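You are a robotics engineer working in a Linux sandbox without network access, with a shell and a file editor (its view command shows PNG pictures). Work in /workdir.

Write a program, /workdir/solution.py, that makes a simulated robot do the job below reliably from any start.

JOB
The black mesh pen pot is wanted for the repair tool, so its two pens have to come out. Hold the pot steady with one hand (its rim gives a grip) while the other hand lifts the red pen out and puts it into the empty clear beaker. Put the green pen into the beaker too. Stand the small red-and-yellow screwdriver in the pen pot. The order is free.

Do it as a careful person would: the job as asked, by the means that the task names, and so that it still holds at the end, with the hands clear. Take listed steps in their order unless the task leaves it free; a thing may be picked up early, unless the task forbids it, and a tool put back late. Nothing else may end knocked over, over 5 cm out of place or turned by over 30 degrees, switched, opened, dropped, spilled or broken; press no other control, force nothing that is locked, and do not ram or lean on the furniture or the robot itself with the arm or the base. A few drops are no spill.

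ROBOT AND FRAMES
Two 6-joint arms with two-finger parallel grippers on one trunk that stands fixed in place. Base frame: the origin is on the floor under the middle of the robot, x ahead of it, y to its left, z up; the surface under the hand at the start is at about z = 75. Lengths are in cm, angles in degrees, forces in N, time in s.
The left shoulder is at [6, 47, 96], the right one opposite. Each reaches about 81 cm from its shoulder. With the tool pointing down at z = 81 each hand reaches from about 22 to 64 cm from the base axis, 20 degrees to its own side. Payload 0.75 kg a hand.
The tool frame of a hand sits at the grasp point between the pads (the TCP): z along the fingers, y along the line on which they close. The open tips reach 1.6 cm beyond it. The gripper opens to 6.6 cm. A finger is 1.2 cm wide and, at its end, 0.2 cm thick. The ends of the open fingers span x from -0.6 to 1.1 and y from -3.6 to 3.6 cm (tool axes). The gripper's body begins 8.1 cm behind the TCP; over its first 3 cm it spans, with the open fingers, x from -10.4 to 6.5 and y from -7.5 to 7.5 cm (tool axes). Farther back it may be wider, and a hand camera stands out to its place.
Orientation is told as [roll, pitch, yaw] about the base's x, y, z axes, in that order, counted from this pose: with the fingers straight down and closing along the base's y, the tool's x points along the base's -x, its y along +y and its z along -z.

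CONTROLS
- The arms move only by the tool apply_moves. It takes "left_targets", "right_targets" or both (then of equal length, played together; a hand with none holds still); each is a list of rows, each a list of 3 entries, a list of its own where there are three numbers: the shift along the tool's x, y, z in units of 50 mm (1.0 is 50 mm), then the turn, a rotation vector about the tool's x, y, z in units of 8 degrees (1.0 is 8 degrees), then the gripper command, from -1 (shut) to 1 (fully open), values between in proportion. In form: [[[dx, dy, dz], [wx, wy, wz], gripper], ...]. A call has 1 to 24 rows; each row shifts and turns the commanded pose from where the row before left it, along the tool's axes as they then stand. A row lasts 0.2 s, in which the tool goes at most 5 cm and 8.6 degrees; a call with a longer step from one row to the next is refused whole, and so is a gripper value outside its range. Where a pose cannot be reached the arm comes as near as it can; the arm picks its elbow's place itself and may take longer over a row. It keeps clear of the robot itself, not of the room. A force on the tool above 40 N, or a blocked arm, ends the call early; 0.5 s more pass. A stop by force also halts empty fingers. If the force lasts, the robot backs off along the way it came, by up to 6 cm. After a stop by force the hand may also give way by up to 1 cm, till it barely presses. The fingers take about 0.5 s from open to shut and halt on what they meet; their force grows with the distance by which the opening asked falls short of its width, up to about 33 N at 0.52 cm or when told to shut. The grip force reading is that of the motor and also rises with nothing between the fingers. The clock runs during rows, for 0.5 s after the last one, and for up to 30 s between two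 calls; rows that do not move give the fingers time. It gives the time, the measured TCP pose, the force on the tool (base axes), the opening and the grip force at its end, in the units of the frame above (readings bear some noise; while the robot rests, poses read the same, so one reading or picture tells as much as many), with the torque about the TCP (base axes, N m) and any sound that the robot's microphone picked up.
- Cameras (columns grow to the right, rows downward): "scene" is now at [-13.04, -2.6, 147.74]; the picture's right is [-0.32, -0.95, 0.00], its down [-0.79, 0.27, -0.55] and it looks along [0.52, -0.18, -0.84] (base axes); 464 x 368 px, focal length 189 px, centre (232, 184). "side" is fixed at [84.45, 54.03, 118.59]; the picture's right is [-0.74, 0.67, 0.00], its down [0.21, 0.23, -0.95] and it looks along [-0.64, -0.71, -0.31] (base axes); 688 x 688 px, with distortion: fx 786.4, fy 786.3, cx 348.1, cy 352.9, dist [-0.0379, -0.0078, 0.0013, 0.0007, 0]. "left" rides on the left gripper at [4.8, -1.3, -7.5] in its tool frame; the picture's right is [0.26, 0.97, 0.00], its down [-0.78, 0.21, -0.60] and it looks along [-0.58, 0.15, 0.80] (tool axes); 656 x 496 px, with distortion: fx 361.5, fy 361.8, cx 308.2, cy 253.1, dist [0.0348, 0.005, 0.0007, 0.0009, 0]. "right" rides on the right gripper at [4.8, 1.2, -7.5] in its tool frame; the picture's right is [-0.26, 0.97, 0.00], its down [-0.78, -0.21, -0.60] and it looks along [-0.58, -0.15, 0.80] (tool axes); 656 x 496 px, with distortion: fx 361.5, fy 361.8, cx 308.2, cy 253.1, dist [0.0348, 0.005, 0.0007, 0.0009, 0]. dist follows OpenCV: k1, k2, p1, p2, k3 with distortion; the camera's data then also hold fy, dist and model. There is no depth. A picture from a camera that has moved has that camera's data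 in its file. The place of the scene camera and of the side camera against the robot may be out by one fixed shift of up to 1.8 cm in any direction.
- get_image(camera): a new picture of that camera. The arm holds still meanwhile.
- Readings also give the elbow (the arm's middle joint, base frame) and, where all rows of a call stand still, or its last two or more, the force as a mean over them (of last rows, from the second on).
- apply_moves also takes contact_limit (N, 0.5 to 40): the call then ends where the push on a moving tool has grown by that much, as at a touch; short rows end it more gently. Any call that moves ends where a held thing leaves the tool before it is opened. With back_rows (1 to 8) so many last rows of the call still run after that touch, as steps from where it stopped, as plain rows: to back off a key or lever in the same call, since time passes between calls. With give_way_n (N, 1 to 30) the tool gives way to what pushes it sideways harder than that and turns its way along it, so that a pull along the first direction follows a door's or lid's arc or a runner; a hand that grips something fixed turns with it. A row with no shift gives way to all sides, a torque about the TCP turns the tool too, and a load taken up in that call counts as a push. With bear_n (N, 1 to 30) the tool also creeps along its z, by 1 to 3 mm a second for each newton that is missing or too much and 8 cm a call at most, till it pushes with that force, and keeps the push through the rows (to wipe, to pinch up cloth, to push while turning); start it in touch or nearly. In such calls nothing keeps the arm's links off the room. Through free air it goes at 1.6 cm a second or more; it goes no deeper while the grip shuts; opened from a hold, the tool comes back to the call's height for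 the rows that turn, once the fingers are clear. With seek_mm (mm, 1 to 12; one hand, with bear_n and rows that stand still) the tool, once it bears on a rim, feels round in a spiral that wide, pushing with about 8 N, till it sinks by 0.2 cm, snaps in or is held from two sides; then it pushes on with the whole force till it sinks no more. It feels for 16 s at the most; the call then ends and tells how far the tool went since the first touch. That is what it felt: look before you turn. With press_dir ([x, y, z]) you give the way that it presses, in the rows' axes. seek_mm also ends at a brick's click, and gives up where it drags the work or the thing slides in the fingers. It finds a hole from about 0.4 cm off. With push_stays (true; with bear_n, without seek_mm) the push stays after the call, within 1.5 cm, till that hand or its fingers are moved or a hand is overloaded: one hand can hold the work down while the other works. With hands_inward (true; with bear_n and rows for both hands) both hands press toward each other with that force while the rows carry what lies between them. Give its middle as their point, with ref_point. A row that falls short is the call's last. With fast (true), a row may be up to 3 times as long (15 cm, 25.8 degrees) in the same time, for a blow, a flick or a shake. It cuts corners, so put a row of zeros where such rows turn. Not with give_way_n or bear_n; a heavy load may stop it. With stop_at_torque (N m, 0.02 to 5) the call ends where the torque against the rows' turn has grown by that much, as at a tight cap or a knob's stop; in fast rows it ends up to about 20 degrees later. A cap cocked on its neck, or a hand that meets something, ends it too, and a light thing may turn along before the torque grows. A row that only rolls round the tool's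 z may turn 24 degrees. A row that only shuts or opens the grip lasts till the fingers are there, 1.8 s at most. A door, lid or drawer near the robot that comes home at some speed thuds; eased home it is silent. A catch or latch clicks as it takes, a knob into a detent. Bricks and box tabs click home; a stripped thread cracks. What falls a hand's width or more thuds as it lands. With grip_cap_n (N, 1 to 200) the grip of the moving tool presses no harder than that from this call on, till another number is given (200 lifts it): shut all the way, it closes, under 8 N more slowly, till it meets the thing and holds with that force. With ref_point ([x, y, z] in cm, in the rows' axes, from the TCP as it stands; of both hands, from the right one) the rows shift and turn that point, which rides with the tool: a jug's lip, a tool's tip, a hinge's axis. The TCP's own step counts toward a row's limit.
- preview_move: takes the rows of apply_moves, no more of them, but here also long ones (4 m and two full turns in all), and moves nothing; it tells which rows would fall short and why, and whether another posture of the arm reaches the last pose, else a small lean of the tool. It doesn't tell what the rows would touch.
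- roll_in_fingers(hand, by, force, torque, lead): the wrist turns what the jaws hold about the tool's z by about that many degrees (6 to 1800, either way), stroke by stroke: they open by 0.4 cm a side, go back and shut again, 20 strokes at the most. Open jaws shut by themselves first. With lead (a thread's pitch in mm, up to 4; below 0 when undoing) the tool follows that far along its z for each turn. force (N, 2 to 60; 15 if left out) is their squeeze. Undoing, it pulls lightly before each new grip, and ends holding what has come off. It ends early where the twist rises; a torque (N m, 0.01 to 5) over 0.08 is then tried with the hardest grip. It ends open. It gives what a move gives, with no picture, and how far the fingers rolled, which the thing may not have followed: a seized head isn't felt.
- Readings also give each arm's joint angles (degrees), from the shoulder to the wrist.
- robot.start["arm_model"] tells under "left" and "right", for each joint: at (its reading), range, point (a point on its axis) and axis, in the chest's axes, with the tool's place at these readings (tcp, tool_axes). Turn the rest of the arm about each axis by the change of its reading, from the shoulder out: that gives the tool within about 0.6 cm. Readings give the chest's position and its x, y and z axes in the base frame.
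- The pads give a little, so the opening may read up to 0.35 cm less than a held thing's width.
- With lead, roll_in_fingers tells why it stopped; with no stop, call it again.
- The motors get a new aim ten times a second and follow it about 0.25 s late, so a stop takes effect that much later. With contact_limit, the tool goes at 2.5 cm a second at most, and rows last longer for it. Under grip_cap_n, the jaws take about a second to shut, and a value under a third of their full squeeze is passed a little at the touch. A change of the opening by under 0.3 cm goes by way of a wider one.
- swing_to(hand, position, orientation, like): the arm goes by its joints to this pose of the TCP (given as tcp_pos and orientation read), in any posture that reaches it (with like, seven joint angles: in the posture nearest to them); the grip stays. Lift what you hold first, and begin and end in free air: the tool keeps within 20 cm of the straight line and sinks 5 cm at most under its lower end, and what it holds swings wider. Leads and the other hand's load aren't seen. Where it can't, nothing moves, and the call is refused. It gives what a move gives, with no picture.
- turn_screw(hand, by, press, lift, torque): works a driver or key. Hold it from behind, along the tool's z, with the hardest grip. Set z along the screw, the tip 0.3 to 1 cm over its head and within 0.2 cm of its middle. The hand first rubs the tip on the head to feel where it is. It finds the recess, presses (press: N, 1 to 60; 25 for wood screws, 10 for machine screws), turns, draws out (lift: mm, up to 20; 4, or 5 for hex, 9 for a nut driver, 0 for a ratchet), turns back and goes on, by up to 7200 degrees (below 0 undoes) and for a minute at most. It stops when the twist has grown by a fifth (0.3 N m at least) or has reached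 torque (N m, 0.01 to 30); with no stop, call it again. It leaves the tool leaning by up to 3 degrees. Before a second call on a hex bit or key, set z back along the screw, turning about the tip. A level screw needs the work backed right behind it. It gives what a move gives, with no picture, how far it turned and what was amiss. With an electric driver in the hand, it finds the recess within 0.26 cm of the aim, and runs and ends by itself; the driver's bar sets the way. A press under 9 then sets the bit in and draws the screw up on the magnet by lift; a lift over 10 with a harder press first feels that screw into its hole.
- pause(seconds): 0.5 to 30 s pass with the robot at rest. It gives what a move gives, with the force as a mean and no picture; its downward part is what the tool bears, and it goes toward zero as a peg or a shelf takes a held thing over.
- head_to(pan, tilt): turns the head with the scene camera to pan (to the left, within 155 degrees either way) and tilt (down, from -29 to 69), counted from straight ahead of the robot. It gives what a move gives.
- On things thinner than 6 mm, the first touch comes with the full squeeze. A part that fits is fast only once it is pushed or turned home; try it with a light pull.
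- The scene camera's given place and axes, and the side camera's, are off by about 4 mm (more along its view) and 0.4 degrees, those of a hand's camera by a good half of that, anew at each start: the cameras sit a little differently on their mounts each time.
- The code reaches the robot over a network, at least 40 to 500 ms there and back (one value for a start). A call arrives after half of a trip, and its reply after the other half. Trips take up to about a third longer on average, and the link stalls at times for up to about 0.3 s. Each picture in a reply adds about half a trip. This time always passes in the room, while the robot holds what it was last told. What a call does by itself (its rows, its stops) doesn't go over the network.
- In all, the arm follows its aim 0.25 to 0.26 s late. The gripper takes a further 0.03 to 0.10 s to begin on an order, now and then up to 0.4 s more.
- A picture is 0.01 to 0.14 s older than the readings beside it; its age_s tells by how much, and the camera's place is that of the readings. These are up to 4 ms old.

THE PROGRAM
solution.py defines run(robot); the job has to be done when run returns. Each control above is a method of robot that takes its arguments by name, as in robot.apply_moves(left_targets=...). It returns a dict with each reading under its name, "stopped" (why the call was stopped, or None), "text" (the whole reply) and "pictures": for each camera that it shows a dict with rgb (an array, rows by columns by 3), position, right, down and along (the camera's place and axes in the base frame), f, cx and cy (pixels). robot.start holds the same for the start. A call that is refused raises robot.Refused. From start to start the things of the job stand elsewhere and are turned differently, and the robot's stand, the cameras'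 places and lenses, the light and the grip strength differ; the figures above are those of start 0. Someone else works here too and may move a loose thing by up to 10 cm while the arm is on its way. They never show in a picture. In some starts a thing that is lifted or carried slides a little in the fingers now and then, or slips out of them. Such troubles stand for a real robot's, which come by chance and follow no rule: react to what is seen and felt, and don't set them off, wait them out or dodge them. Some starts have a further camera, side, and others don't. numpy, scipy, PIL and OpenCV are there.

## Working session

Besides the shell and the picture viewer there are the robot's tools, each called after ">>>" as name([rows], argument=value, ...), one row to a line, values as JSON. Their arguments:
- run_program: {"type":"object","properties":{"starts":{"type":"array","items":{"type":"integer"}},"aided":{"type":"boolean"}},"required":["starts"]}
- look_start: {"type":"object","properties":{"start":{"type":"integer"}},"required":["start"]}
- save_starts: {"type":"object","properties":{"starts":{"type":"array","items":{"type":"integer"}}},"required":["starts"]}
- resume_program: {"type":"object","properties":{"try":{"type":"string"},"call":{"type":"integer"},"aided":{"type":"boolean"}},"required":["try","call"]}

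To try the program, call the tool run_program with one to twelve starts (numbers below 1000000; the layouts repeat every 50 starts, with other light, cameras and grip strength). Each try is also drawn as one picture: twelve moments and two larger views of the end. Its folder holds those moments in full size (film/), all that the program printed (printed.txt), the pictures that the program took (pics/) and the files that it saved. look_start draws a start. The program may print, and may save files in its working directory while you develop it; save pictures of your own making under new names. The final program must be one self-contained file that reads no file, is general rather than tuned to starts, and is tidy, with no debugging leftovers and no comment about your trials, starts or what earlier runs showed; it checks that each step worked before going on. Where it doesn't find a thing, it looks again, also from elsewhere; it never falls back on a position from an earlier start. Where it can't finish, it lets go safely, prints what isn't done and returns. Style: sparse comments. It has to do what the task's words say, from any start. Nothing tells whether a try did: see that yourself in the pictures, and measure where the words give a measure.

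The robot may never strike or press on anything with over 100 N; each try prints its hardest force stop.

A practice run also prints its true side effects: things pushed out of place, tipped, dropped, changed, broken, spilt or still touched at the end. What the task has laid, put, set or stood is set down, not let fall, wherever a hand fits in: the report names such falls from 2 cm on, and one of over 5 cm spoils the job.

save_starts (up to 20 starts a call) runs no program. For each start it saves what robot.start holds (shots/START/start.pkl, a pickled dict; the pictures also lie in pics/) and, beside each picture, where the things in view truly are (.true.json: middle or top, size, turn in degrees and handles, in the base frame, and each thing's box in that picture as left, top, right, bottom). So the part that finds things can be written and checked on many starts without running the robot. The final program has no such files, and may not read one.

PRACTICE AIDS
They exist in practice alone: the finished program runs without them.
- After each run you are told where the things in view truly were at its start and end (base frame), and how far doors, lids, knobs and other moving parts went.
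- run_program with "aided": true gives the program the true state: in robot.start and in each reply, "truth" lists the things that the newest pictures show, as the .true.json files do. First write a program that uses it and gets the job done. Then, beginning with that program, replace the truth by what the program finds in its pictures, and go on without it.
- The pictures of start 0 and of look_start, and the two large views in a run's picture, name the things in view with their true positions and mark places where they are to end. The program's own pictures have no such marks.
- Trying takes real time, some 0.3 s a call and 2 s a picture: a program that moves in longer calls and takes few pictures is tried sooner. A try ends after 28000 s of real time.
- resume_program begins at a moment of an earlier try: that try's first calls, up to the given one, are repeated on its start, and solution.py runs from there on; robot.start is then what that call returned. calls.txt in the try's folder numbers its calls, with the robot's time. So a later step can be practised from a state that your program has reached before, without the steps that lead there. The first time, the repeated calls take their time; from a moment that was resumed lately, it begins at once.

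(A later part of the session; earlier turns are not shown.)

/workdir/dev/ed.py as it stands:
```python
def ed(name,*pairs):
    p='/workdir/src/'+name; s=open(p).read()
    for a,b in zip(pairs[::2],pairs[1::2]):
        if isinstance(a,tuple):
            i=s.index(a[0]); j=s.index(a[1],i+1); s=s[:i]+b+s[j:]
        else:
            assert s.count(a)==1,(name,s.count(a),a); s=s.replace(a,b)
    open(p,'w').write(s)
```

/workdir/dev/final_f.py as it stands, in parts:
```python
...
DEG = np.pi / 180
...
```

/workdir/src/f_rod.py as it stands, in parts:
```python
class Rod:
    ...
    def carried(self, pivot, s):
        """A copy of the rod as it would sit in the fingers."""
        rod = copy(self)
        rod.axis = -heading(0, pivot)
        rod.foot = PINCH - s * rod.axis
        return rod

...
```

```bash
cd /workdir && grep -n "carried(" src/*.py && wc -l src/*.py && cat src/g_plan.py
```

```text
src/f_rod.py:215:    def carried(self, pivot, s):
src/g_plan.py:300:        costs = [[self.placings(arm, rod.carried(pivot, s), vessel, alone).least() for s in grips]
src/g_plan.py:317:        placings = self.placings(worker, self.red.carried(25 * DEG), self.beaker, alone=True)
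   99 src/a_base.py
  206 src/b_arm.py
  171 src/d_view.py
   85 src/e_vessel.py
  259 src/f_rod.py
  323 src/g_plan.py
  174 src/h_look.py
  346 src/i_job.py
 1663 total
# ---------------------------------------------------------------- planning

RIM_GAP, PEN_GAP, TABLE_GAP, LOOK_GAP = 2.6, 1.6, 2.2, 4.6
# The fingertips meet the table when they seem this far above a lying rod's underside.
# The screwdriver seems lower still at the pivots at which the camera looks straight down on it.
TOUCH = 0.27
DRIVER_TOUCH = (-68, 45, 70, 105), (TOUCH, 0.5, 0.5, TOUCH)
# By the pivot in degrees: a cost for how badly the hand's camera sees a held rod and its goal.
BLINDNESS = (-50, -22, 0, 8, 25, 55), (2.8, 4.5, 0.7, 0, 0, 1)


class Plans:
    """Candidate poses, as arrays with one entry for each; indexing selects among them."""

    def __init__(self, **fields):
        vars(self).update(fields)

    def __getitem__(self, index):
        return Plans(**{name: values[index] for name, values in vars(self).items()})

    def best(self, count):
        """Cheap but varied ones: each is marked down for the cheaper ones that are turned alike."""
        plans = self[np.isfinite(self.cost)]
        cells = np.round(2.5 * plans.R[..., ::2]).reshape(-1, 6) @ 7 ** np.arange(6)
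        order = np.lexsort((plans.cost, cells))
        rank = np.arange(len(order)) - np.searchsorted(cells[order], cells[order])
        return plans[order[np.argsort(plans.cost[order] + 200 / count * rank)[:count]]]

    def least(self):
        return self.cost.min(initial=np.inf)

    def first(self, purpose):
        if self.least() == np.inf:
            raise NoRoom(f"no free pose {purpose}")
        return self[np.argmin(self.cost)]


def penalty(value, poor, wanted):
    """A cost that rises from 0 at the wanted value through 1 at the poor one."""
    return (shortfall(value, wanted) / (wanted - poor)) ** 2


def barrier(value, least, wanted):
    return np.where(value > least, penalty(value, least, wanted), np.inf)


class Bench:
    """What is known of the things and the arms, and the poses that it leaves free."""

    def __init__(self, robot):
        self.robot = robot
        self.left, self.right = Arm(robot, "left"), Arm(robot, "right")
        self.left.other, self.right.other = self.right, self.left
        self.vessels = self.pot, self.beaker = pen_pot(), beaker()
        self.pens, self.driver = [pen("red pen", RED), pen("green pen", GREEN)], screwdriver()
        self.red, self.rods = self.pens[0], self.pens + [self.driver]
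        self.unconfirmed = set()
        self.holder = None

    def contents(self, vessel):
        return [rod for rod in self.rods if rod.place is vessel]

    def lost_pens(self):
        return [rod for rod in self.pens if rod.place is None]

    @staticmethod
    def padded(arm, q, gap=None):
        """The arm's spheres, grown by what its unknown tilt may add."""
        centres, radii = arm.spheres(q, gap)
        lever = norm(centres - arm.forward(q)[0][..., None, :], axis=-1)
        return centres, radii + np.minimum(0.06 * lever, 1)

    def room(self, arm, q, gap=None, close=False, alone=False):
        """Clearance at postures; with `close` the fingers and load may come near the work."""
        centres, radii = self.padded(arm, q, gap)
        x, y, z = np.moveaxis(centres, -1, 0)
        free = np.minimum(z - TABLE, outside(CLUTTER_FRONT - x, z - CLUTTER_TOP))
        for vessel in self.vessels:
            if vessel.foot is None:
                free = np.minimum(free, outside(STAND_FRONT - x, z - TABLE - 14))
                continue
            aside = norm(centres[..., :2] - vessel.foot[:2], axis=-1) - vessel.radius
            above = z - vessel.foot[2] - vessel.height
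            berth = 0 if close else 1
            free = np.minimum(free, outside(aside - berth, above - 2 * berth))
            for top in (rod.spheres()[-4:] for rod in self.contents(vessel)):
                free = np.minimum(free, (distances(centres, top[:, :3]) - top[:, 3]).min(-1))
        if close:
            free[..., FINGERS_AND_LOAD] = np.inf
        free = np.minimum.reduce([free, outside(x - STAND_FRONT, z - STAND_TOP),
                                  outside(CORNER_X - x, CORNER_Y - y), BACK - x])
        if not alone:
            others, sizes = self.padded(arm.other, arm.other.q)
            free = np.minimum(free, (distances(centres, others) - sizes).min(-1))
        own = distances(centres[..., HOUSING, :], centres[..., FOREARM, :]).min((-1, -2)) - 5
        return np.minimum((free - radii).min(-1), own)

    def route(self, arm, goal, gap):
        """Corners of a free way in joint space to a posture."""
        t = np.linspace(0, 1, 17)[1:, None]
        ends = np.array([arm.q, goal])
        given = self.room(arm, ends, gap)
        for count, scatter in ((1, 0), (50, 0.15), (120, 0.3), (200, 0.5)):
            share = RNG.uniform(0.15, 0.85, (count, 1))
            detour = scatter * RNG.normal(size=(count, 6)) / EFFORT ** 0.5
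            via = arm.q + share * (goal - arm.q) + detour
            paths = np.concatenate([arm.q + t * (via[:, None] - arm.q),
                                    via[:, None] + t * (goal - via[:, None])], 1)
            away = distances(arm.forward(paths)[0], arm.forward(ends)[0])
            wanted = np.minimum((given - 0.3 + 0.2 * away).min(-1), 2.0)
            fine = (self.room(arm, paths, gap) > wanted).all(1) & (arm.leeway(via) > -3 * DEG)
            if fine.any():
                length = norm((via[:, None] - ends) * EFFORT, axis=-1).sum(1)
                return [via[np.argmin(np.where(fine, length, np.inf))], goal]
        raise NoRoom(f"no free way for the {arm.name} arm")

    def rate(self, arm, plans, gap, alone=False):
        """Add the arm's share to the costs: at the entry, the pose itself and along the exit."""
        stations = [plans.entry] + [share * plans.exit for share in np.linspace(0, 1, 5)]
        plans.q = arm.solve(plans.p[:, None] + np.stack(stations, 1), plans.R[:, None])
        plans.cost = (plans.cost + 2 * barrier(arm.leeway(plans.q).min(1), 0, 15 * DEG)
                      + 4 * penalty(plans.q[:, :2, 2].min(1) - arm.crook, 22 * DEG, 36 * DEG)
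                      + barrier(-np.ptp(plans.q, axis=1).max(1), -70 * DEG, -30 * DEG)
                      + 0.3 * norm((plans.q[:, 0] - arm.q) * EFFORT, axis=1))
        plans = plans.best(1500)
        plans.cost += 4 * barrier(self.room(arm, plans.q, gap, True, alone).min(1), 0, 2.2)
        return plans

    @staticmethod
    def eye_cost(arm, p, R, point):
        """A cost for the other arm's standing between a hand's camera and a point."""
        eye = (p + R @ arm.eye)[:, None]
        line = point + np.linspace(0.2, 0.9, 8)[:, None] * (eye - point)
        centres, radii = arm.other.spheres(arm.other.q)
        return 0.5 * shortfall((distances(line, centres) - radii).min((1, 2)), 2.5)

    def view_pose(self, arm, point, distance, leans, near=None, shunned=()):
        """A posture from which the point shows above the fingers, off the shunned directions."""
        n = 3000
        back = heading(azimuths(n), RNG.uniform(*leans, n) * DEG)
        row = -0.48 if arm.load else -0.3
        sight = np.c_[RNG.uniform(-0.1, 0.1, n), np.full(n, row), np.ones(n)] @ arm.sight
        R = frame(-back, RNG.normal(size=(n, 3))) @ inverse(frame(sight, [1, 0, 0]))
        extra = RNG.exponential(0.2, n)
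        p = point + back * distance * (1 + extra[:, None]) - R @ arm.eye
        q = arm.solve(p, R)
        cost = (2 * extra + barrier(arm.leeway(q), 0, 10 * DEG) + self.eye_cost(arm, p, R, point)
                + norm((q - (arm.q if near is None else near)) * EFFORT, axis=1))
        for direction in shunned:
            cost += 3 * shortfall(angle_between(back, direction), 38 * DEG)
        plans = Plans(q=q, R=R, cost=cost).best(500)
        plans.cost += barrier(self.room(arm, plans.q, None if arm.load else FULL_GAP), 0.5, 3)
        return plans.first("to look from").q

    def rim_grasps(self, arm):
        n, pot = 700, self.pot
        radial = heading(azimuths(n))
        along = np.cross(UP, radial) * RNG.choice([-1, 1], (n, 1))
        slant = RNG.uniform(38, 60, (n, 1)) * DEG
        z = np.sin(slant) * along - np.cos(slant) * UP
        R = frame(z, np.cross(radial, z) * RNG.choice([-1, 1], (n, 1)))
        depth = 0.45 + 0.9 * np.cos(slant)
        ahead = depth * np.tan(slant) + 0.2 * (R[:, 2, :1] > 0)
        p = pot.foot + 3.62 * radial + (pot.height - depth) * UP + ahead * along - R @ TIP
        entry = 4.5 * unit(UP - z)
        cost = (2 * shortfall(-slant[:, 0], -45 * DEG)
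                + 2 * barrier(finger_room(p, R, RIM_GAP, pot.spheres()), -0.3, 0.15))
        for rod in self.contents(pot):
            clear = finger_room(p + np.array([0, 0.5, 1])[:, None, None] * entry, R, RIM_GAP,
                                rod.spheres(24)[12:]).min(0)
            cost += 2 * barrier(clear, 0.3, 1.5)
        return self.rate(arm, Plans(p=p, R=R, entry=entry, exit=entry, cost=cost), RIM_GAP, True)

    @staticmethod
    def pinches(arm, rod, z, by_head=True):
        """Pinches across a rod; `pivot` is the angle from the tool's z to the rod's foot."""
        closing = np.cross(z, rod.axis) * RNG.choice([-1, 1], (len(z), 1))
        s = RNG.uniform(rod.grips[0] if by_head else 1, rod.grips[1], len(z))
        R = frame(z, np.cross(closing, z))
        p = rod.at(s) - R @ PINCH
        pivot = np.arctan2(-R[..., 0] @ rod.axis, -z @ rod.axis)
        cost = (barrier(-angle_between(z, -UP), -72 * DEG, -30 * DEG)
                + barrier(arm.leeway(arm.solve(p, R)), 0, DEG))
        if by_head:
            cost += (1.7 * barrier(-abs(pivot), -90 * DEG, -45 * DEG)
                     + np.interp(pivot / DEG, *BLINDNESS) + 0.5 * shortfall(-s, -10.5))
        return Plans(p=p, R=R, s=s, pivot=pivot, cost=cost)

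    def table_grasps(self, arm, rod, exits, by_head=True):
        n, across = len(exits), unit(np.cross(UP, rod.axis))
        z = -UP @ rotation(RNG.uniform(-50, 50, (n, 1)) * DEG * across)
        plans = self.pinches(arm, rod, z, by_head)
        lowest = (plans.p + plans.R @ TIP)[:, 2] - 0.5 * abs(plans.R[:, 2, 0])
        touch = np.interp(plans.pivot / DEG, *DRIVER_TOUCH) if rod is self.driver else TOUCH
        under = rod.at(plans.s)[:, 2] - np.maximum(rod.radius(plans.s), 0.45) + touch
        plans.p += z * ((under - lowest) / z[:, 2])[:, None]
        plans.entry, plans.exit = 5 * unit(UP - z), exits
        walls = np.vstack([vessel.spheres()[::2] - [0, 0, depth, 0]
                           for vessel in self.vessels for depth in (3, 5, 7, 9)])
        way = plans.p + np.linspace(0, 1, 4)[:, None, None] * exits
        plans.cost += 6 * barrier(finger_room(way, plans.R, TABLE_GAP, walls).min(0), -0.4, 1.2)
        return plans

    def pulls(self, arm, rod):
        """Grasps anywhere on a lying rod, with exits that take its head to open ground."""
        plans = self.table_grasps(arm, rod, disc(6000, 16) + 2 * UP, by_head=False)
        # The last two points are where the hand needs room to take the rod by its head.
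        points = rod.at(np.r_[np.linspace(0, rod.length, 8), 9, 14])
        way = points + np.linspace(0, 1, 7)[:, None, None, None] * plans.exit[:, None]
        clear = way[..., 0] - STAND_FRONT
        for vessel in self.vessels:
            clear = np.minimum(clear, norm((way - vessel.foot)[..., :2], axis=-1) - vessel.radius)
        plans.cost += (barrier((clear - np.minimum(clear[0], 1.5))[..., :8].min((0, 2)), -0.4, 0)
                       + 6 * barrier(clear[-1, :, 8:].min(1), 3, 10)
                       + 3 * penalty(CLUTTER_FRONT - way[-1, :, :8, 0].max(1), -2, 1))
        return self.rate(arm, plans, TABLE_GAP, True)

    def rod_grasps(self, arm, rod, alone=False):
        n, vessel = 40000, rod.place
        if vessel not in self.vessels:
            plans = self.table_grasps(arm, rod, np.tile(7 * UP, (1000, 1)))
            return self.rate(arm, plans, TABLE_GAP, alone)
        z = -heading(azimuths(n), np.arccos(RNG.uniform(0.33, 1, n)))
        plans = self.pinches(arm, rod, z)
        aside = RNG.uniform(-1, 1, (n, 3)) * [0.3, 0.6, 0] * RNG.choice([0, 1, 1], (n, 1))
        y, steep = plans.R[..., 1], RNG.choice([0, 0.4, 1, 3], (n, 1))
        plans.p += turned(plans.R, aside)
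        plans.entry = 5 * unit(rod.axis + steep * (UP - y * y[:, 2:]))
        feet = np.mean([other.foot for other in self.contents(vessel)], axis=0)
        plans.exit = np.tile(vessel.foot + (vessel.height + 2.5) * UP - feet, (n, 1))
        plans.cost += norm(aside, axis=1) / 2
        sight = turned(inverse(plans.R), vessel.foot + 2 * UP - plans.p - plans.entry) - arm.eye
        _, down, along = arm.sight @ sight.T
        plans.cost += np.minimum(penalty(np.arctan2(down, along), -34 * DEG, -26 * DEG), 4)
        body = rod.at(np.linspace(*rod.grips, 12) + 0.25)
        plans.cost += 4 * barrier(bite(plans.p, plans.R, PEN_GAP, body), 0.1, 0.65)
        rim = vessel.spheres()
        rim = rim[norm(rim[:, :3] - rod.at(11), axis=1) < 4]
        plans = plans[finger_room(plans.p, plans.R, PEN_GAP, rim) > 0].best(n)
        way = plans.p + np.array([0, 0.12, 0.25, 0.45])[:, None, None] * plans.entry
        swept = -bite(way, plans.R, PEN_GAP, rim[:, :3]) - rim[0, 3]
        clear = np.minimum(finger_room(way, plans.R, PEN_GAP, rim), swept)
        plans.cost += 2 * barrier(clear.min(0), -0.05, 0.4)
        ends = TIP + [[x, y * (PEN_GAP / 2 + 0.12), 0] for x in (-0.4, 0, 0.4) for y in (-1, 1)]
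        ends = plans.p[:, None] + ends @ inverse(plans.R)
        for other in self.contents(vessel):
            top = other.spheres(36)[20:]
            over = finger_room(plans.p + plans.entry, plans.R, PEN_GAP, top)
            past = np.cross(other.at(other.length) - ends, unit(plans.entry)[:, None])
            plans.cost += barrier(over, 0.3, 1.5) + 8 * penalty(norm(past, axis=2).min(1), 0, 0.8)
            if other is not rod:
                # A finger that comes down along a neighbour just wedges it aside.
                weight = 0.7 + 8 * angle_between(plans.entry, other.axis)
                beside = finger_room(way, plans.R, PEN_GAP, top).min(0)
                plans.cost += weight * penalty(beside, -1, 0.2)
                plans.cost += 9 * penalty(-bite(way, plans.R, PEN_GAP, top[:, :3]).max(0), 0, 0.65)
        plans = plans.best(1500)
        plans.cost += self.eye_cost(arm, plans.p + plans.entry, plans.R, rod.at(8)) * (not alone)
        plans = self.rate(arm, plans, PEN_GAP, alone)
        # At these pivots the rod shows only between the fingers, which have to open for a look.
        opened = self.room(arm, plans.q[:, 0], LOOK_GAP, True, alone)
        plans.cost += (plans.pivot < 0) * penalty(opened, 0, 1)
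        return plans

    def placings(self, arm, rod, vessel, alone=False):
        """Poses that stand the held rod on the vessel's floor, leaning toward the rim."""
        n = 10000
        foot = disc(n, vessel.bore - rod.radius(0) - 0.4)
        head = disc(n, vessel.bore - rod.girth - 0.4)
        axis = unit(head + vessel.height * UP - foot)
        R = frame(axis, RNG.normal(size=(n, 3))) @ frame(rod.axis, [0, 1, 0]).T
        margin = vessel.bore - np.maximum(norm(foot, axis=1) + rod.radius(0),
                                          norm(head, axis=1) + rod.girth)
        gate = head * RNG.uniform(size=(n, 1))
        entry = (gate + vessel.height * UP - foot) * (1 + 2 / vessel.height)
        cost = (2 * barrier(margin, 0.3, 1.3) + 0.25 * (vessel.bore - dot(head, unit(head - foot)))
                + 1.5 * penalty(vessel.bore - norm(gate, axis=1), 1, 2.8))
        foot += vessel.foot + (FLOOR + 0.5) * UP
        plans = Plans(p=foot - R @ rod.foot, R=R, entry=entry,
                      exit=5 * unit(0.6 * UP - R[..., 2]), cost=cost)
        plans.cost += (barrier(-angle_between(R[..., 2], -UP), -80 * DEG, -35 * DEG)
                       + barrier(arm.leeway(arm.solve(plans.p, R)), 0, DEG))
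        for neighbour in self.contents(vessel):
            lines = foot + np.linspace(0, 14, 20)[:, None, None, None] * [axis, unit(entry)]
            spheres = neighbour.spheres(20)
            clear = (distances(lines, spheres[:, :3]) - spheres[:, 3]).min((0, 1, 3)) - rod.girth
            plans.cost += 5 * barrier(clear, -0.2, 1.2)
            plans.cost += 2 * barrier(finger_room(plans.p, R, rod.free_gap, spheres[12:]), 0, 1)
        plans = plans.best(2500)
        over_rim = finger_room(plans.p, plans.R, rod.free_gap, vessel.spheres())
        plans.cost += 2 * barrier(over_rim, 0, 1)
        return self.rate(arm, plans, rod.free_gap, alone)

    def transfers(self, arm, rod, vessel, alone):
        """Grasps of a rod, rated also by how well it can then be stood in the vessel."""
        plans = self.rod_grasps(arm, rod, alone)
        pivots = np.array([-90, -68, -45, -15, 5, 20, 40, 68, 90]) * DEG
        grips = np.linspace(*rod.grips, 3)
        alone = alone or self.red.place is not self.pot
        costs = [[self.placings(arm, rod.carried(pivot, s), vessel, alone).least() for s in grips]
                 for pivot in pivots]
        plans.cost += 0.7 * interpn((pivots, grips), np.minimum(costs, 30), (plans.pivot, plans.s))
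        return plans

    def holds(self, holder):
        """Grasps of the pot's rim, rated also by the room that they leave the other hand."""
        worker, plans = holder.other, self.rim_grasps(holder).best(150)
        centres, radii = self.padded(holder, plans.q[:, 1], 0.5)

        def beside(options):
            options = options.best(160)
            others, sizes = self.padded(worker, options.q[:, 1:], PEN_GAP)
            clear = np.reshape([((distances(others, c) - r).min(-1) - sizes).min((1, 2))
                                for c, r in zip(centres, radii)], (len(radii), len(sizes)))
            return (options.cost + 4 * barrier(clear, 0.7, 2.7)).min(1, initial=np.inf)

        placings = self.placings(worker, self.red.carried(25 * DEG), self.beaker, alone=True)
        unheld = placings.least() + 10 * (self.red.place is self.pot)
        plans.cost += 1.3 * np.minimum(beside(placings), unheld)
        takes = np.array([beside(self.rod_grasps(worker, rod, alone=True))
                          for rod in self.pens if rod.place is self.pot])
        plans.cost += takes.min(0) + 0.5 * np.minimum(takes.max(0), 10)
        return plans
```

```bash
cd /workdir && cd dev && python - <<'E'
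from ed import ed
ed('g_plan.py', """        placings = self.placings(worker, self.red.carried(25 * DEG), self.beaker, alone=True)
""", """        carried = self.red.carried(25 * DEG, self.red.grips[1])
        placings = self.placings(worker, carried, self.beaker, alone=True)
""")
E
cd .. && cat src/f_rod.py && diff <(sed -n '/def carried/,/return/p' dev/final_f.py) <(sed -n '/def carried/,/return/p' src/f_rod.py)
```

```text
class Rod:
    """A pen or screwdriver, measured from the foot on which it is to stand.

    shape: (distance, radius); bands: (from, to, map that stands out there);
    borders: (distance, side on which the map is higher, map); metal, grips: (from, to);
    ring: the distance of a chrome ring on the first band.
    """

    def __init__(self, name, shape, bands, borders, metal, grips, ring=None):
        self.name, self.shape, self.metal, self.grips = name, np.array(shape).T, metal, grips
        self.length, self.girth = shape[-1][0], self.shape[1].max()
        self.bands, self.ring, self.free_gap = bands, ring, 2 * self.girth + 0.9
        marks = [(s, turn, 0, channel) for a, b, channel in bands for turn in (-90, 90)
                 for s in np.linspace(a, b, int((b - a) / 0.4) + 1)]
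        marks += [(s, turn, side, channel) for s, side, channel in borders
                  for turn in (-24, -8, 8, 24)]
        self.marks = np.array(marks).T
        self.foot = self.axis = self.place = None
        self.free_side = np.zeros(3)

    def radius(self, s):
        return np.interp(s, *self.shape)

    def at(self, s):
        return self.foot + np.multiply.outer(s, self.axis)

    def spheres(self, count=12):
        s = np.linspace(0.3, self.length - 0.3, count)
        return np.c_[self.at(s), self.radius(s)]

    def outline(self, view, x, tilt):
        """Edge pixels for the foot at x[:3] and the axis through x[3:]."""
        s, turn, side, channel = self.marks[..., None]
        axis = unit(x[..., None, 3:] - x[..., None, :3])
        centre = x[..., None, :3] + s * axis
        across = unit(np.cross(axis, view.true_eye(tilt) - centre))
        radial = np.cos(turn * DEG) * np.cross(across, axis) + np.sin(turn * DEG) * across
        inward = np.where(side, side * axis, -radial)
        uv, normal = drawn(view, centre + self.radius(s) * radial, inward, tilt)
        return uv, normal, channel[:, 0].astype(int)

    def band(self, view, x, tilt, index=0):
        """For points along a band: whether they are in sight, and whether its colour is there."""
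        a, b, channel = self.bands[index]
        axis = unit(x[..., None, 3:] - x[..., None, :3])
        uv = view.pixels(x[..., None, :3] + np.linspace(a, b, 12)[:, None] * axis, tilt)
        return sample(view.free, uv), view.tint(uv, channel)

    def colour(self, view, x, tilt):
        free, tinted = self.band(view, x, tilt)
        share = dot(free, tinted) / np.maximum(free.sum(-1), 3)
        for index in range(1, len(self.bands)):
            free, tinted = self.band(view, x, tilt, index)
            share *= 1 - 0.7 * np.mean(free * (1 - tinted), axis=-1)
        return share

    def glint(self, view, x, tilt):
        """The share of the metal part that shows streaks along the rod."""
        points = x[:3] + np.linspace(*self.metal, 10)[:, None] * unit(x[3:] - x[:3])
        uv, width = view.pixels(points, tilt), 0.2 * view.scale(points[0])
        along = unit(uv[-1] - uv[0])
        across = along[::-1] * [1, -1]
        probes = uv + np.linspace(-width, width, 9)[:, None, None] * across
        slope = sample(view.slopes(0.5)[DARK], probes)
        streak = np.mean(abs(slope @ across) - abs(slope @ along), axis=0)
        return np.mean(np.clip(streak / 0.08, 0, 1) * sample(view.free, uv))

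    def contrast(self, view, guesses, tilt):
        """A rough score of each guess's edges."""
        scale = view.scale(np.median(guesses[:, 3:], axis=0))
        uv, normal, channel = self.outline(view, guesses, tilt)
        slopes, score = view.slopes(max(0.2 * scale, 1.5), WIRE * scale), 0
        for c in set(channel):
            pick = channel == c
            rise = dot(sample(slopes[c], uv[:, pick]), normal[:, pick])
            score = score + dot(np.tanh(rise / 0.12), sample(view.free, uv[:, pick]))
        return score

    def plausible(self, view, x, others):
        """Low for poses that are seen end on or that pass through other rods."""
        axis = unit(x[..., 3:] - x[..., :3])
        sine = norm(np.cross(axis, unit(view.eye - x[..., :3])), axis=-1)
        s = np.linspace(0.5, 0.85 * self.length, 24)[:, None]
        line = x[..., None, :3] + s * axis[..., None, :]
        weight = np.clip(sine / 0.4, 0.4, 1)
        for other in others:
            apart = distances(line, other.spheres(30)[:26, :3]).min((-1, -2))
            weight = weight * np.clip(apart / 0.75, 0.4, 1)
        return weight

    def fit(self, view, guesses, belief, tilt, others=()):
        """The best fit and its quality; belief(guess) gives a prior's mean and covariance."""
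        def outline(x):
            return self.outline(view, x, tilt)

        guesses = guesses[np.argsort(-self.colour(view, guesses, tilt))[:1500]]
        score = self.contrast(view, guesses, tilt) * self.plausible(view, guesses, others)
        scale = view.scale(np.median(guesses[:, 3:], axis=0))
        grain, fits = np.clip(scale / 18, 0.7, 1.6), []
        slopes = view.slopes(grain, WIRE * scale)
        for _ in range(10):
            guess = guesses[np.argmax(score)]
            score = score - 0.15 * score.max() * np.exp(-norm(guesses - guess, axis=1) / 2)
            prior, cov = belief(guess)
            x, _, matched, visible = fit_outline(outline, slopes, view.free, guess, prior, cov,
                                                 grain * np.array([5, 3.5, 2.5, 2.5]), 2.0)
            matched -= 0.5 * (x - prior) @ np.linalg.solve(cov, x - prior)
            matched *= self.colour(view, x, tilt) * self.plausible(view, x, others)
            fits.append((matched * (1 + self.glint(view, x, tilt)), matched / max(visible, 20), x))
        _, quality, x = max(fits, key=lambda fit: fit[0])
        return x, quality

    def fit_standing(self, view, vessel, tilt, others=()):
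        """The rod stands on the vessel's floor and leans on its rim."""
        n, level = 8000, min(vessel.height, self.length - 1.2)
        give = 0.12 if self.length > vessel.height + 3 else 0.8

        def belief(guess):
            along = np.r_[0, 0, 0, unit(np.cross(UP, guess[3:] - vessel.foot))]
            return guess, np.diag([0.6, 0.6, 0.2, give, give, 0.02]) ** 2 + np.outer(along, along)

        foot = disc(n, vessel.bore - self.radius(0) + 0.1) + (FLOOR + 0.1) * UP
        head = heading(azimuths(n)) * (vessel.bore - 1.15 * self.girth) + level * UP
        guesses = np.hstack([vessel.foot + foot, vessel.foot + head])
        return self.fit(view, guesses, belief, tilt, others)

    def fit_lying(self, view, allowed):
        """Guesses start from pixels of the rod's colour whose spots on the table are allowed."""
        a, b, channel = self.bands[0]
        tint = view.maps[channel] - cv2.blur(view.maps[channel], (61, 61))
        rows, columns = np.nonzero((tint > 0.5 * TINT[channel]) * view.free)
        spots = view.spots(np.c_[columns, rows], TABLE + self.radius(self.grips[0]))
        spots = spots[allowed(spots)]
        if not len(spots):
            return None, 0
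        cells = np.unique(np.round(spots / 0.3), axis=0) * 0.3
        n = min(60 * len(cells) + 4000, 40000)
        seeds = cells[RNG.integers(len(cells), size=n)] + RNG.uniform(-0.15, 0.15, (n, 3))
        seeds[:, 2] = spots[0, 2]
        axis = heading(azimuths(n))
        foot = seeds - RNG.triangular(a, (a + b) / 2, b, (n, 1)) * axis
        loose = np.kron(np.ones((2, 2)), np.diag([1, 1, 0.25])) + np.diag([0.5, 0.5, 0.2] * 2)
        return self.fit(view, np.hstack([foot, foot + self.length * axis]),
                        lambda guess: (guess, loose), np.zeros(3))

    def fit_held(self, view, like, farthest):
        """Its pose in the tool frame, slid or swung from that of `like`, and its cover there."""
        s = (PINCH - like.foot) @ like.axis
        sigma = [0.3, 0.2, 3 * DEG, (3 if like.radius(s) < 0.32 else 1) * DEG]
        leads = np.outer([0, 0, *np.linspace(-14, 14, 14)], [0, 0, 1, 0])
        size = 250, len(leads), 4
        for spread in (6, 2.5, 1.2, 0.5, 0.25):
            steps = RNG.normal(size=size) * RNG.uniform(size=size)
            steps[0] = 0
            change = np.vstack(leads + steps * [spread, spread / 2, min(spread, 1.2), spread])
            slide, aside, swing, skew = (change * sigma).T[..., None]
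            slide = np.minimum(slide, farthest - s)
            axis = about(1, swing[:, 0]) @ like.axis + skew * [0, 1, 0]
            foot = like.at(s) + aside * np.cross(like.axis, [0, 1, 0]) - (s + slide) * axis
            pose = view, view.p + foot @ view.R.T, axis @ view.R.T
            cover = self.cover(*pose)
            doubt = np.log1p(change[:, ::2] ** 2).sum(1) + change ** 2 @ [0, 0.5, 0.08, 0.5]
            score = cover - (1.5 + 0.01 * abs(cover)) * (doubt + 2 * (doubt > 0))
            if self.ring:
                # The ring's place tells the swing of a rod that is seen foreshortened.
                score += 60 * like.axis[2] ** 2 * self.ring_match(*pose)
            leads = change.reshape(size)[score.reshape(size[:2]).argmax(0), range(size[1])]
        k = np.argmax(score)
        return np.r_[foot[k], foot[k] + axis[k]], cover[k]

    def ring_match(self, view, foot, axis):
        """From 0 to 1: how clearly a pale or dark line crosses the band at the ring."""
        across, channel = unit(np.cross(axis, view.eye - foot)), self.bands[0][2]
        turn = np.array([-40, 0, 40])[:, None, None] * DEG
        face = np.cos(turn) * np.cross(across, axis) + np.sin(turn) * across
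        s = self.ring + np.array([0, -0.5, 0.5])[:, None, None, None]
        uv = view.pixels(foot + s * axis + self.radius(s) * face)
        tint = sample(view.maps[channel] - view.levels[channel], uv) / TINT[channel]
        dark, beside = sample(view.maps[DARK], uv), tint[1:].min(0)
        line = (np.maximum(beside - tint[0], 0) / np.maximum(tint[2], 1)
                + 0.4 * np.maximum(dark[0] - dark[1:].max(0), 0))
        match = np.tanh(line / 0.22) * np.clip(beside, 0, 1)
        return (match.mean(0) + match.min(0)) / 2

    def cover(self, view, foot, axis):
        """The length in pixels over which the bands stand out from both sides, less the rest."""
        across = unit(np.cross(axis, view.eye - foot))[:, None]
        offsets, total = np.array([-0.6, 0, 0.6, -1.8, 1.8])[:, None, None, None] * across, 0
        offsets[:3] += 0.85 * np.cross(across, axis[:, None])
        for a, b, channel in self.bands:
            if channel != DARK:
                s = np.linspace(a - 0.2, b + 0.2, 24)[:, None]
                uv = view.pixels(foot[:, None] + s * axis[:, None] + self.radius(s) * offsets)
                tint = sample(view.maps[channel] - view.levels[channel], uv) / TINT[channel]
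                beside = tint[3:].max(0, initial=0)
                tint = np.clip((tint[:3] - beside) / np.maximum(1 - beside, 0.4), 0, 1)
                vote = np.maximum(2 * tint - 1, -sample(view.free, uv[:3]))
                total = total + dot(vote, norm(np.gradient(uv[:3], axis=2), axis=-1)).mean(0)
        return total

    def cover_near(self, view, shift):
        """The most cover that the rod has about where a shift would have taken it."""
        foot = self.foot + shift + RNG.normal(0, 1.1, (4000, 3))
        return self.cover(view, foot, unit(self.axis + RNG.normal(0, 0.08, foot.shape))).max()

    def note_free_side(self, view):
        """See which way across the lying rod leads away from dark things beside its foot."""
        across = unit(np.cross(UP, self.axis))
        offsets = np.outer([1, -1], np.linspace(0.5, 1.5, 6))[..., None, None] * across
        uv = view.pixels(self.at(np.linspace(0, 3, 7)) + offsets)
        if sample(view.free, uv).all():
            left, right = sample(view.maps[DARK], uv).mean((1, 2))
            self.free_side = across * np.clip((right - left) / TINT[DARK], -1, 1)

    def carried(self, pivot, s):
        """A copy of the rod as it would sit in the fingers."""
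        rod = copy(self)
        rod.axis = -heading(0, pivot)
        rod.foot = PINCH - s * rod.axis
        return rod

    def put(self, x, place):
        self.foot, self.axis, self.place = x[:3], unit(x[3:] - x[:3]), place


def track(view, rods, tilt, spread):
    """Shift standing rods as one onto their edges; returns the share of those that were seen."""
    def outline(shift):
        parts = [rod.outline(view, x + shift, tilt) for rod, x in zip(rods, ends)]
        return [np.concatenate(part) for part in zip(*parts)]

    ends = [rod.at([0, 11]).ravel() for rod in rods]
    along = np.r_[0, 0, 0, unit(np.cross(UP, ends[0][3:] - rods[0].place.foot))]
    cov = spread ** 2 * (np.diag([1, 1, 0.5, 0.4, 0.4, 0.1]) ** 2 + np.outer(along, along))
    shifts = RNG.multivariate_normal(np.zeros(6), cov, 800)
    score = sum(rod.contrast(view, x + shifts, tilt) for rod, x in zip(rods, ends))
    start = shifts[np.argmax(score - 0.3 * dot(shifts @ np.linalg.inv(cov), shifts))]
    slopes = view.slopes(1.5, WIRE * view.scale(ends[0][3:]))
    shift, _, matched, visible = fit_outline(outline, slopes, view.free, start, np.zeros(6), cov,
                                             (5, 4, 4), 2.0)
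    for rod, x in zip(rods, ends):
        rod.put(x + shift, rod.place)
    return matched / max(visible, 12)


def pen(name, channel):
    return Rod(name, [(0, 0.42), (4, 0.5), (8.7, 0.48), (12.1, 0.42), (12.2, 0.33), (14.2, 0.08)],
               [(0.5, 8.4, channel), (9, 11.9, DARK)], [(0.1, 1, channel), (8.7, -1, channel)],
               (12.4, 13.8), (9.2, 12.2), ring=5.3)


def screwdriver():
    shape = [(0, 0.12), (3.75, 0.14), (3.8, 0.33), (4.5, 0.42), (4.6, 0.53), (5.8, 0.65),
             (7.6, 0.65), (8.15, 0.5), (8.8, 0.62), (9.4, 0.66), (10, 0.62), (10.65, 0.52),
             (11.05, 0.68), (11.35, 0.87), (11.65, 0.6)]
    return Rod("screwdriver", shape,
               [(7.2, 10.45, RED), (4.1, 6.95, YELLOW), (11.35, 11.35, YELLOW)],
               [(3.8, 1, RED), (4.55, -1, RED), (7.07, 1, RED), (10.65, -1, RED)],
               (0.5, 3.5), (9.3, 9.6))
1c1
<     def carried(self, pivot):
---
>     def carried(self, pivot, s):
5c5
<         rod.foot = PINCH - self.grips[1] * rod.axis
---
>         rod.foot = PINCH - s * rod.axis
```

```bash
cd /workdir && cat src/i_job.py
```

```text
# ---------------------------------------------------------------- the job

EMPTY_GAP, POINT_GAP = 0.13, 0.4
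# By the fingers' gap: how far from its foot a pen is held that has slid onto its point.
TAPER = (0.2, 0.65), (14.2, 12.4)
# The screwdriver lies among small parts on a loose sheet, which the fingertips keep clear of.
HOVER = 0.29
PATIENCE = 10


class Job(Lookout):
    def __init__(self, robot):
        super().__init__(robot)
        self.arms = [self.left, self.right]
        self.goals = dict(zip(self.rods, (self.beaker, self.beaker, self.pot)))
        self.setbacks = dict.fromkeys(self.rods, 0)
        self.taken = self.held_at = self.doubted = None
        self.hold_is_new = False

    def line_up(self, arm, plan, standoff, look):
        """Stand off from a plan's pose, which follows the shift that look(view) finds."""
        total = np.zeros(3)
        for _ in range(4):
            shift = look(self.snap(arm))
            plan.p, total = plan.p + shift, total + shift
            if norm(total) > 2.5:
                raise Trouble("the target has moved")
            steady = norm(shift) < 0.3 and norm(plan.p + standoff - arm.p) < 0.6
            arm.glide(plan.p + standoff, rotation(-arm.tilt) @ plan.R)
            arm.way_out = plan.p + plan.entry
            if steady:
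                break

    def close_in(self, arm, plan, look, last_look=None):
        self.line_up(arm, plan, plan.entry, look)
        R = rotation(-arm.tilt) @ plan.R
        if arm.opening == LOOK_GAP:
            arm.grip(PEN_GAP)
        arm.settle(plan.p + 3 * unit(plan.entry), R)
        if last_look:
            plan.p = plan.p + last_look(self.snap(arm))
            arm.settle(plan.p + 3 * unit(plan.entry), R)
        arm.creep(plan.p, R)
        if norm(plan.p - arm.p) > (1.6 if arm.load else 0.6):
            raise Trouble(f"something is in the way of the {arm.name} hand")

    def sink_onto(self, arm, plan, look, hover):
        """Bring the fingertips down to the table without pressing on what covers it."""
        arm.tilt = np.zeros(3)
        above = arm.forward(arm.raised(plan.q[1], 1.4))[0] - plan.p
        plan.p = plan.p + hover * UP
        self.line_up(arm, plan, plan.entry, look)
        arm.opening = TABLE_GAP
        self.line_up(arm, plan, above, look)
        arm.settle(plan.p + above, plan.R)
        # The shoulder moves in jerks; one that carries the hand too low is taken back.
        for again in range(6):
            if again:
                arm.heave(1.7)
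            arm.heave(plan.p[2] + 0.65 - arm.p[2])
            plan.p = plan.p + look(self.snap(arm)) * [1, 1, 0]
            height = arm.lower(plan.p, touching=not hover)
            if height > -0.1 or not hover:
                break
        if height > (0.15 if hover else 0.65):
            raise Trouble(f"something is under the {arm.name} hand")

    @staticmethod
    def back_out(arm):
        way, arm.way_out = arm.way_out, None
        if way is not None:
            arm.glide(way, arm.R)

    def hold_pot(self):
        for arm in self.arms:
            self.rest(arm)
        plans, arm = min(((self.holds(arm), arm) for arm in self.arms),
                         key=lambda option: option[0].least())
        plan, planned = plans.first("to hold the pot"), self.pot.foot
        self.inspect(arm, self.pot, near=plan.q[0])
        if norm(self.pot.foot - planned) > 2.5:
            self.look_into(arm, self.pot, self.contents(self.pot))
            raise Trouble("the pot has moved")
        plan.p = plan.p + self.pot.foot - planned

        def look(view):
            before = self.pot.foot
            if not self.spot_vessel(view, arm, self.pot):
                raise Trouble("the pot's rim is not in sight")
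            return self.pot.foot - before

        self.go(arm, plan.q[0], RIM_GAP)
        self.close_in(arm, plan, look)
        self.holder, self.hold_is_new = arm, True
        self.held_at = arm.p, arm.R
        arm.grip(0, force=12)
        if not EMPTY_GAP < arm.gap < 1.2:
            self.release_pot()
            raise Trouble("the fingers missed the pot's rim")

    def release_pot(self):
        if self.holder:
            arm = self.holder
            if self.room(arm, arm.solve(arm.way_out, arm.R), RIM_GAP, close=True) < 0.5:
                self.attempt(self.rest, arm.other)
            if arm.p[2] > self.held_at[0][2] + 0.6:
                self.attempt(arm.creep, *self.held_at)
            self.holder = None
            arm.grip(RIM_GAP)
            self.back_out(arm)

    def check_load(self, arm, view):
        """Make sure that the rod is still held, and see how it sits in the fingers."""
        rod = arm.load
        # Shut fingers may still hold a pen by its point.
        if arm.gap < EMPTY_GAP and (arm.dropped or rod is self.driver):
            rod.foot, rod.place, arm.load = arm.p + arm.R @ rod.at(6), None, None
            raise Trouble(f"the {rod.name} is not in the fingers")
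        farthest = rod.length if rod is self.driver else np.interp(arm.gap, *TAPER)
        if farthest > min(TAPER[1]):
            rod.foot = rod.at((PINCH - rod.foot) @ rod.axis - farthest)
        x, cover = rod.fit_held(view, rod, farthest + 0.2)
        if cover > 15:
            rod.put(x, arm)

    def pick(self, arm, rod, plan):
        place = rod.place

        def look(view):
            point, axis = rod.at(plan.s), rod.axis
            if not self.follow_rod(view, arm, rod):
                raise Trouble(f"the {rod.name} is not where it was")
            if angle_between(rod.axis, axis) > 12 * DEG:
                raise Trouble(f"the {rod.name} has turned")
            turn = rotation(np.cross(axis, rod.axis) * (place is ON_TABLE))
            plan.R = turn @ plan.R
            return rod.at(plan.s) + turn @ (plan.p - point) - plan.p

        self.go(arm, plan.q[0], LOOK_GAP if place is ON_TABLE or plan.pivot < 0 else PEN_GAP)
        wary = rod is self.driver and plan.p[0] > CLUTTER_FRONT and self.setbacks[rod] < 5
        free_side = rod.free_side * wary
        if place is ON_TABLE:
            plan.p = plan.p + 0.06 * free_side
            self.sink_onto(arm, plan, look, HOVER * wary)
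        else:
            self.close_in(arm, plan, look, look if plan.pivot > 0 else None)
        gap, p, R = arm.opening, arm.p, arm.R
        if place is ON_TABLE:
            arm.grip(0, force=4)
        arm.grip(0)
        clip = 0.35 if place is ON_TABLE and rod in self.pens else 0
        if not EMPTY_GAP < arm.gap < 2 * rod.girth + 0.1 + clip:
            arm.grip(max(gap, arm.gap + 0.9))
            raise Trouble(f"the fingers missed the {rod.name}")
        self.taken, self.hold_is_new, arm.dropped = (p, R, plan.exit), False, False
        rod.foot, rod.axis = plan.R.T @ (rod.foot - p), plan.R.T @ rod.axis
        rod.foot[1] -= rod.at(plan.s)[1]
        rod.place, arm.load, arm.way_out = arm, rod, p + plan.exit
        if place is ON_TABLE:
            arm.heave(0.4, 0.3 * free_side)
            return arm.heave(1.8, 0.3 * free_side)
        return self.draw_out(arm, rod, self.contents(place))

    def draw_out(self, arm, rod, neighbours):
        """Lift the gripped rod out of its vessel, and make sure that it comes alone."""
        p, R, lift = self.taken
        for other in neighbours if self.holder else []:
            # A second pen in the fingers may hide behind the first; the other hand sees both.
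            arm.glide(p + 0.62 * lift, R, step=0.6)
            if other.cover_near(self.snap(self.holder), arm.p - p) > 125:
                self.start_over(arm, f"the {other.name} came along")
        self.back_out(arm)
        if arm.gap < POINT_GAP:
            self.start_over(arm, f"the {rod.name} hung by its point")
        for other in neighbours + self.lost_pens():
            self.tell_apart(arm, arm.load, other)

    def start_over(self, arm, reason):
        if max(self.setbacks.values()) < PATIENCE - 3:
            self.undo_lift(arm)
            raise Trouble(reason)

    def tell_apart(self, arm, rod, other):
        """See whether the fingers have lifted the rod, its neighbour or both."""
        view = self.snap(arm)
        own, foreign = (which.fit_held(view, rod, rod.length)[1] for which in (rod, other))
        if min(own, foreign) > 25:
            self.start_over(arm, f"the {other.name} came along")
        if foreign > 2 * max(own, 10):
            held = rod.at([0, 1]).ravel()
            rod.foot, rod.axis, rod.place = other.foot, other.axis, other.place
            other.put(held, arm)
            arm.load = other

    def undo_lift(self, arm):
        p, R, lift = self.taken
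        arm.creep(p + 0.4 * UP, R)
        if norm(p - arm.p) < 6:
            self.let_go(arm, R, None, 5 * unit(lift))

    def put_back(self, arm):
        """Return the held rod to where it was taken from."""
        if arm.load:
            p, R, lift = self.taken
            self.go(arm, arm.solve(p + lift, R))
            self.undo_lift(arm)

    @staticmethod
    def let_go(arm, R, place, way_out):
        rod = arm.load
        arm.grip(rod.free_gap)
        rod.foot, rod.axis = arm.p + R @ rod.foot, R @ rod.axis
        rod.place, arm.load, arm.way_out = place, None, arm.p + way_out

    def stand(self, arm):
        rod, vessel = arm.load, self.goals[arm.load]
        if not self.holder:
            self.rest(arm.other)
        self.check_load(arm, self.snap(arm))
        plans, purpose = self.placings(arm, rod, vessel), f"over the {vessel.name}"
        if self.holder and rod is not self.red:
            worth = 4 if self.contents(self.pot) else 1
            if plans.least() > self.placings(arm, rod, vessel, alone=True).least() + worth:
                return self.release_pot()
        self.check_load(arm, self.inspect(arm, vessel, near=plans.first(purpose).q[0]))
        plan, axis = self.placings(arm, rod, vessel).first(purpose), rod.axis

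        def sight_vessel(view, least_shown=20):
            before, wanted = vessel.foot, 0.38 if self.doubted is rod else 0.5
            seen = self.spot_vessel(view, arm, vessel)
            if not seen and vessel.missing(view, arm.tilt, least_shown, wanted):
                self.doubted = rod
                raise Trouble(f"the {vessel.name} is not under the hand")
            return vessel.foot - before

        def look(view):
            before = rod.foot
            self.check_load(arm, view)
            if angle_between(rod.axis, axis) > 8 * DEG:
                raise Trouble(f"the {rod.name} has turned in the fingers")
            # Little of the vessel shows from here, so a second doubt is left to the closer look.
            shift = sight_vessel(view, 45 if self.doubted is rod else 20)
            return shift - plan.R @ (rod.foot - before)

        self.go(arm, plan.q[0])
        self.close_in(arm, plan, look, sight_vessel)
        self.let_go(arm, plan.R, vessel, plan.exit)
        self.unconfirmed.add(rod)

    def confirm(self, arms, rod):
        self.look_into(self.nearest(arms, rod.foot), rod.place, [rod], least=0.3)
        self.unconfirmed.discard(rod)

    def pull_clear(self, arms, rod):
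        plans, arm = min(((self.pulls(arm, rod), arm) for arm in arms),
                         key=lambda option: option[0].least())
        plan = plans.first(f"to take the {rod.name}")
        self.rest(arm.other)
        self.pick(arm, rod, plan)
        p, R, lift = self.taken
        self.back_out(arm)
        self.taken = p + lift * [1, 1, 0], R, UP
        self.undo_lift(arm)
        raise Trouble(f"the {rod.name} had to be moved to open ground first")

    def take(self, arms, rods):
        place = rods[0].place
        if place is not ON_TABLE:
            self.look_into(arms[0], place, self.contents(place) + self.lost_pens())
        options = [(self.transfers(arm, rod, self.goals[rod], not self.holder), arm, rod)
                   for arm in arms for rod in rods if rod.place is place]
        if not options:
            raise Trouble(f"the {rods[0].name} is not where it was")
        plans, arm, rod = min(options, key=lambda one: one[0].least() + 2 * rods.index(one[2]))
        if place is ON_TABLE and not self.holder and plans.least() > 15 + self.setbacks[rod]:
            return self.pull_clear(arms, rod)
        if not self.holder:
            self.rest(arm.other)
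        elif plans.least() > 10 and not self.hold_is_new:
            if min(self.holds(holder).least() for holder in self.arms) < plans.least() + 3:
                return self.release_pot()
        return self.pick(arm, rod, plans.first(f"to take the {rod.name}"))

    def step(self, todo):
        """Do the next thing that the state of the bench calls for."""
        free = [arm for arm in self.arms if arm is not self.holder]
        for arm in free:
            self.back_out(arm)
        for vessel in self.vessels:
            if vessel.foot is None:
                return self.find_vessel(free, vessel)
        for arm in free:
            if arm.load:
                return self.stand(arm)
        in_pot = [rod for rod in todo if rod in self.pens and rod.place is self.pot]
        if self.holder and not in_pot:
            return self.release_pot()
        for rod in todo:
            if rod.place is self.goals[rod]:
                return self.confirm(free, rod)
        rods = in_pot or todo[:1]
        if rods[0].place is None:
            return self.find_rod(free, rods[0])
        if in_pot and not self.holder and (self.red in in_pot or self.setbacks[in_pot[0]] < 4):
            return self.hold_pot()
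        return self.take(free, rods)

    def undone(self):
        return [rod for rod in self.rods
                if rod.place is not self.goals[rod] or rod in self.unconfirmed]

    def attempt(self, action, *args):
        """Run an action; returns what went wrong, if anything."""
        try:
            action(*args)
        except (Trouble, self.robot.Refused) as trouble:
            print(f"Setback: {trouble}.")
            return trouble
        return None

    def make_room(self):
        if self.holder:
            return self.release_pot()
        for arm in self.arms:
            self.put_back(arm)

    def run(self):
        for arm in self.arms:
            self.attempt(self.tune, arm)
        while todo := [rod for rod in self.undone() if self.setbacks[rod] < PATIENCE]:
            trouble = self.attempt(self.step, todo)
            self.setbacks[todo[0]] += 1 if trouble else 0.1
            if isinstance(trouble, NoRoom):
                self.attempt(self.make_room)
        self.attempt(self.release_pot)
        for action in (self.put_back, self.back_out, self.rest):
            for arm in self.arms:
                self.attempt(action, arm)
        for rod in self.undone():
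            print(f"Not done: the {rod.name} is not in the {self.goals[rod].name}.")
        if not self.undone():
            print("Done: both pens are in the beaker and the screwdriver stands in the pen pot.")


def run(robot):
    Job(robot).run()
```

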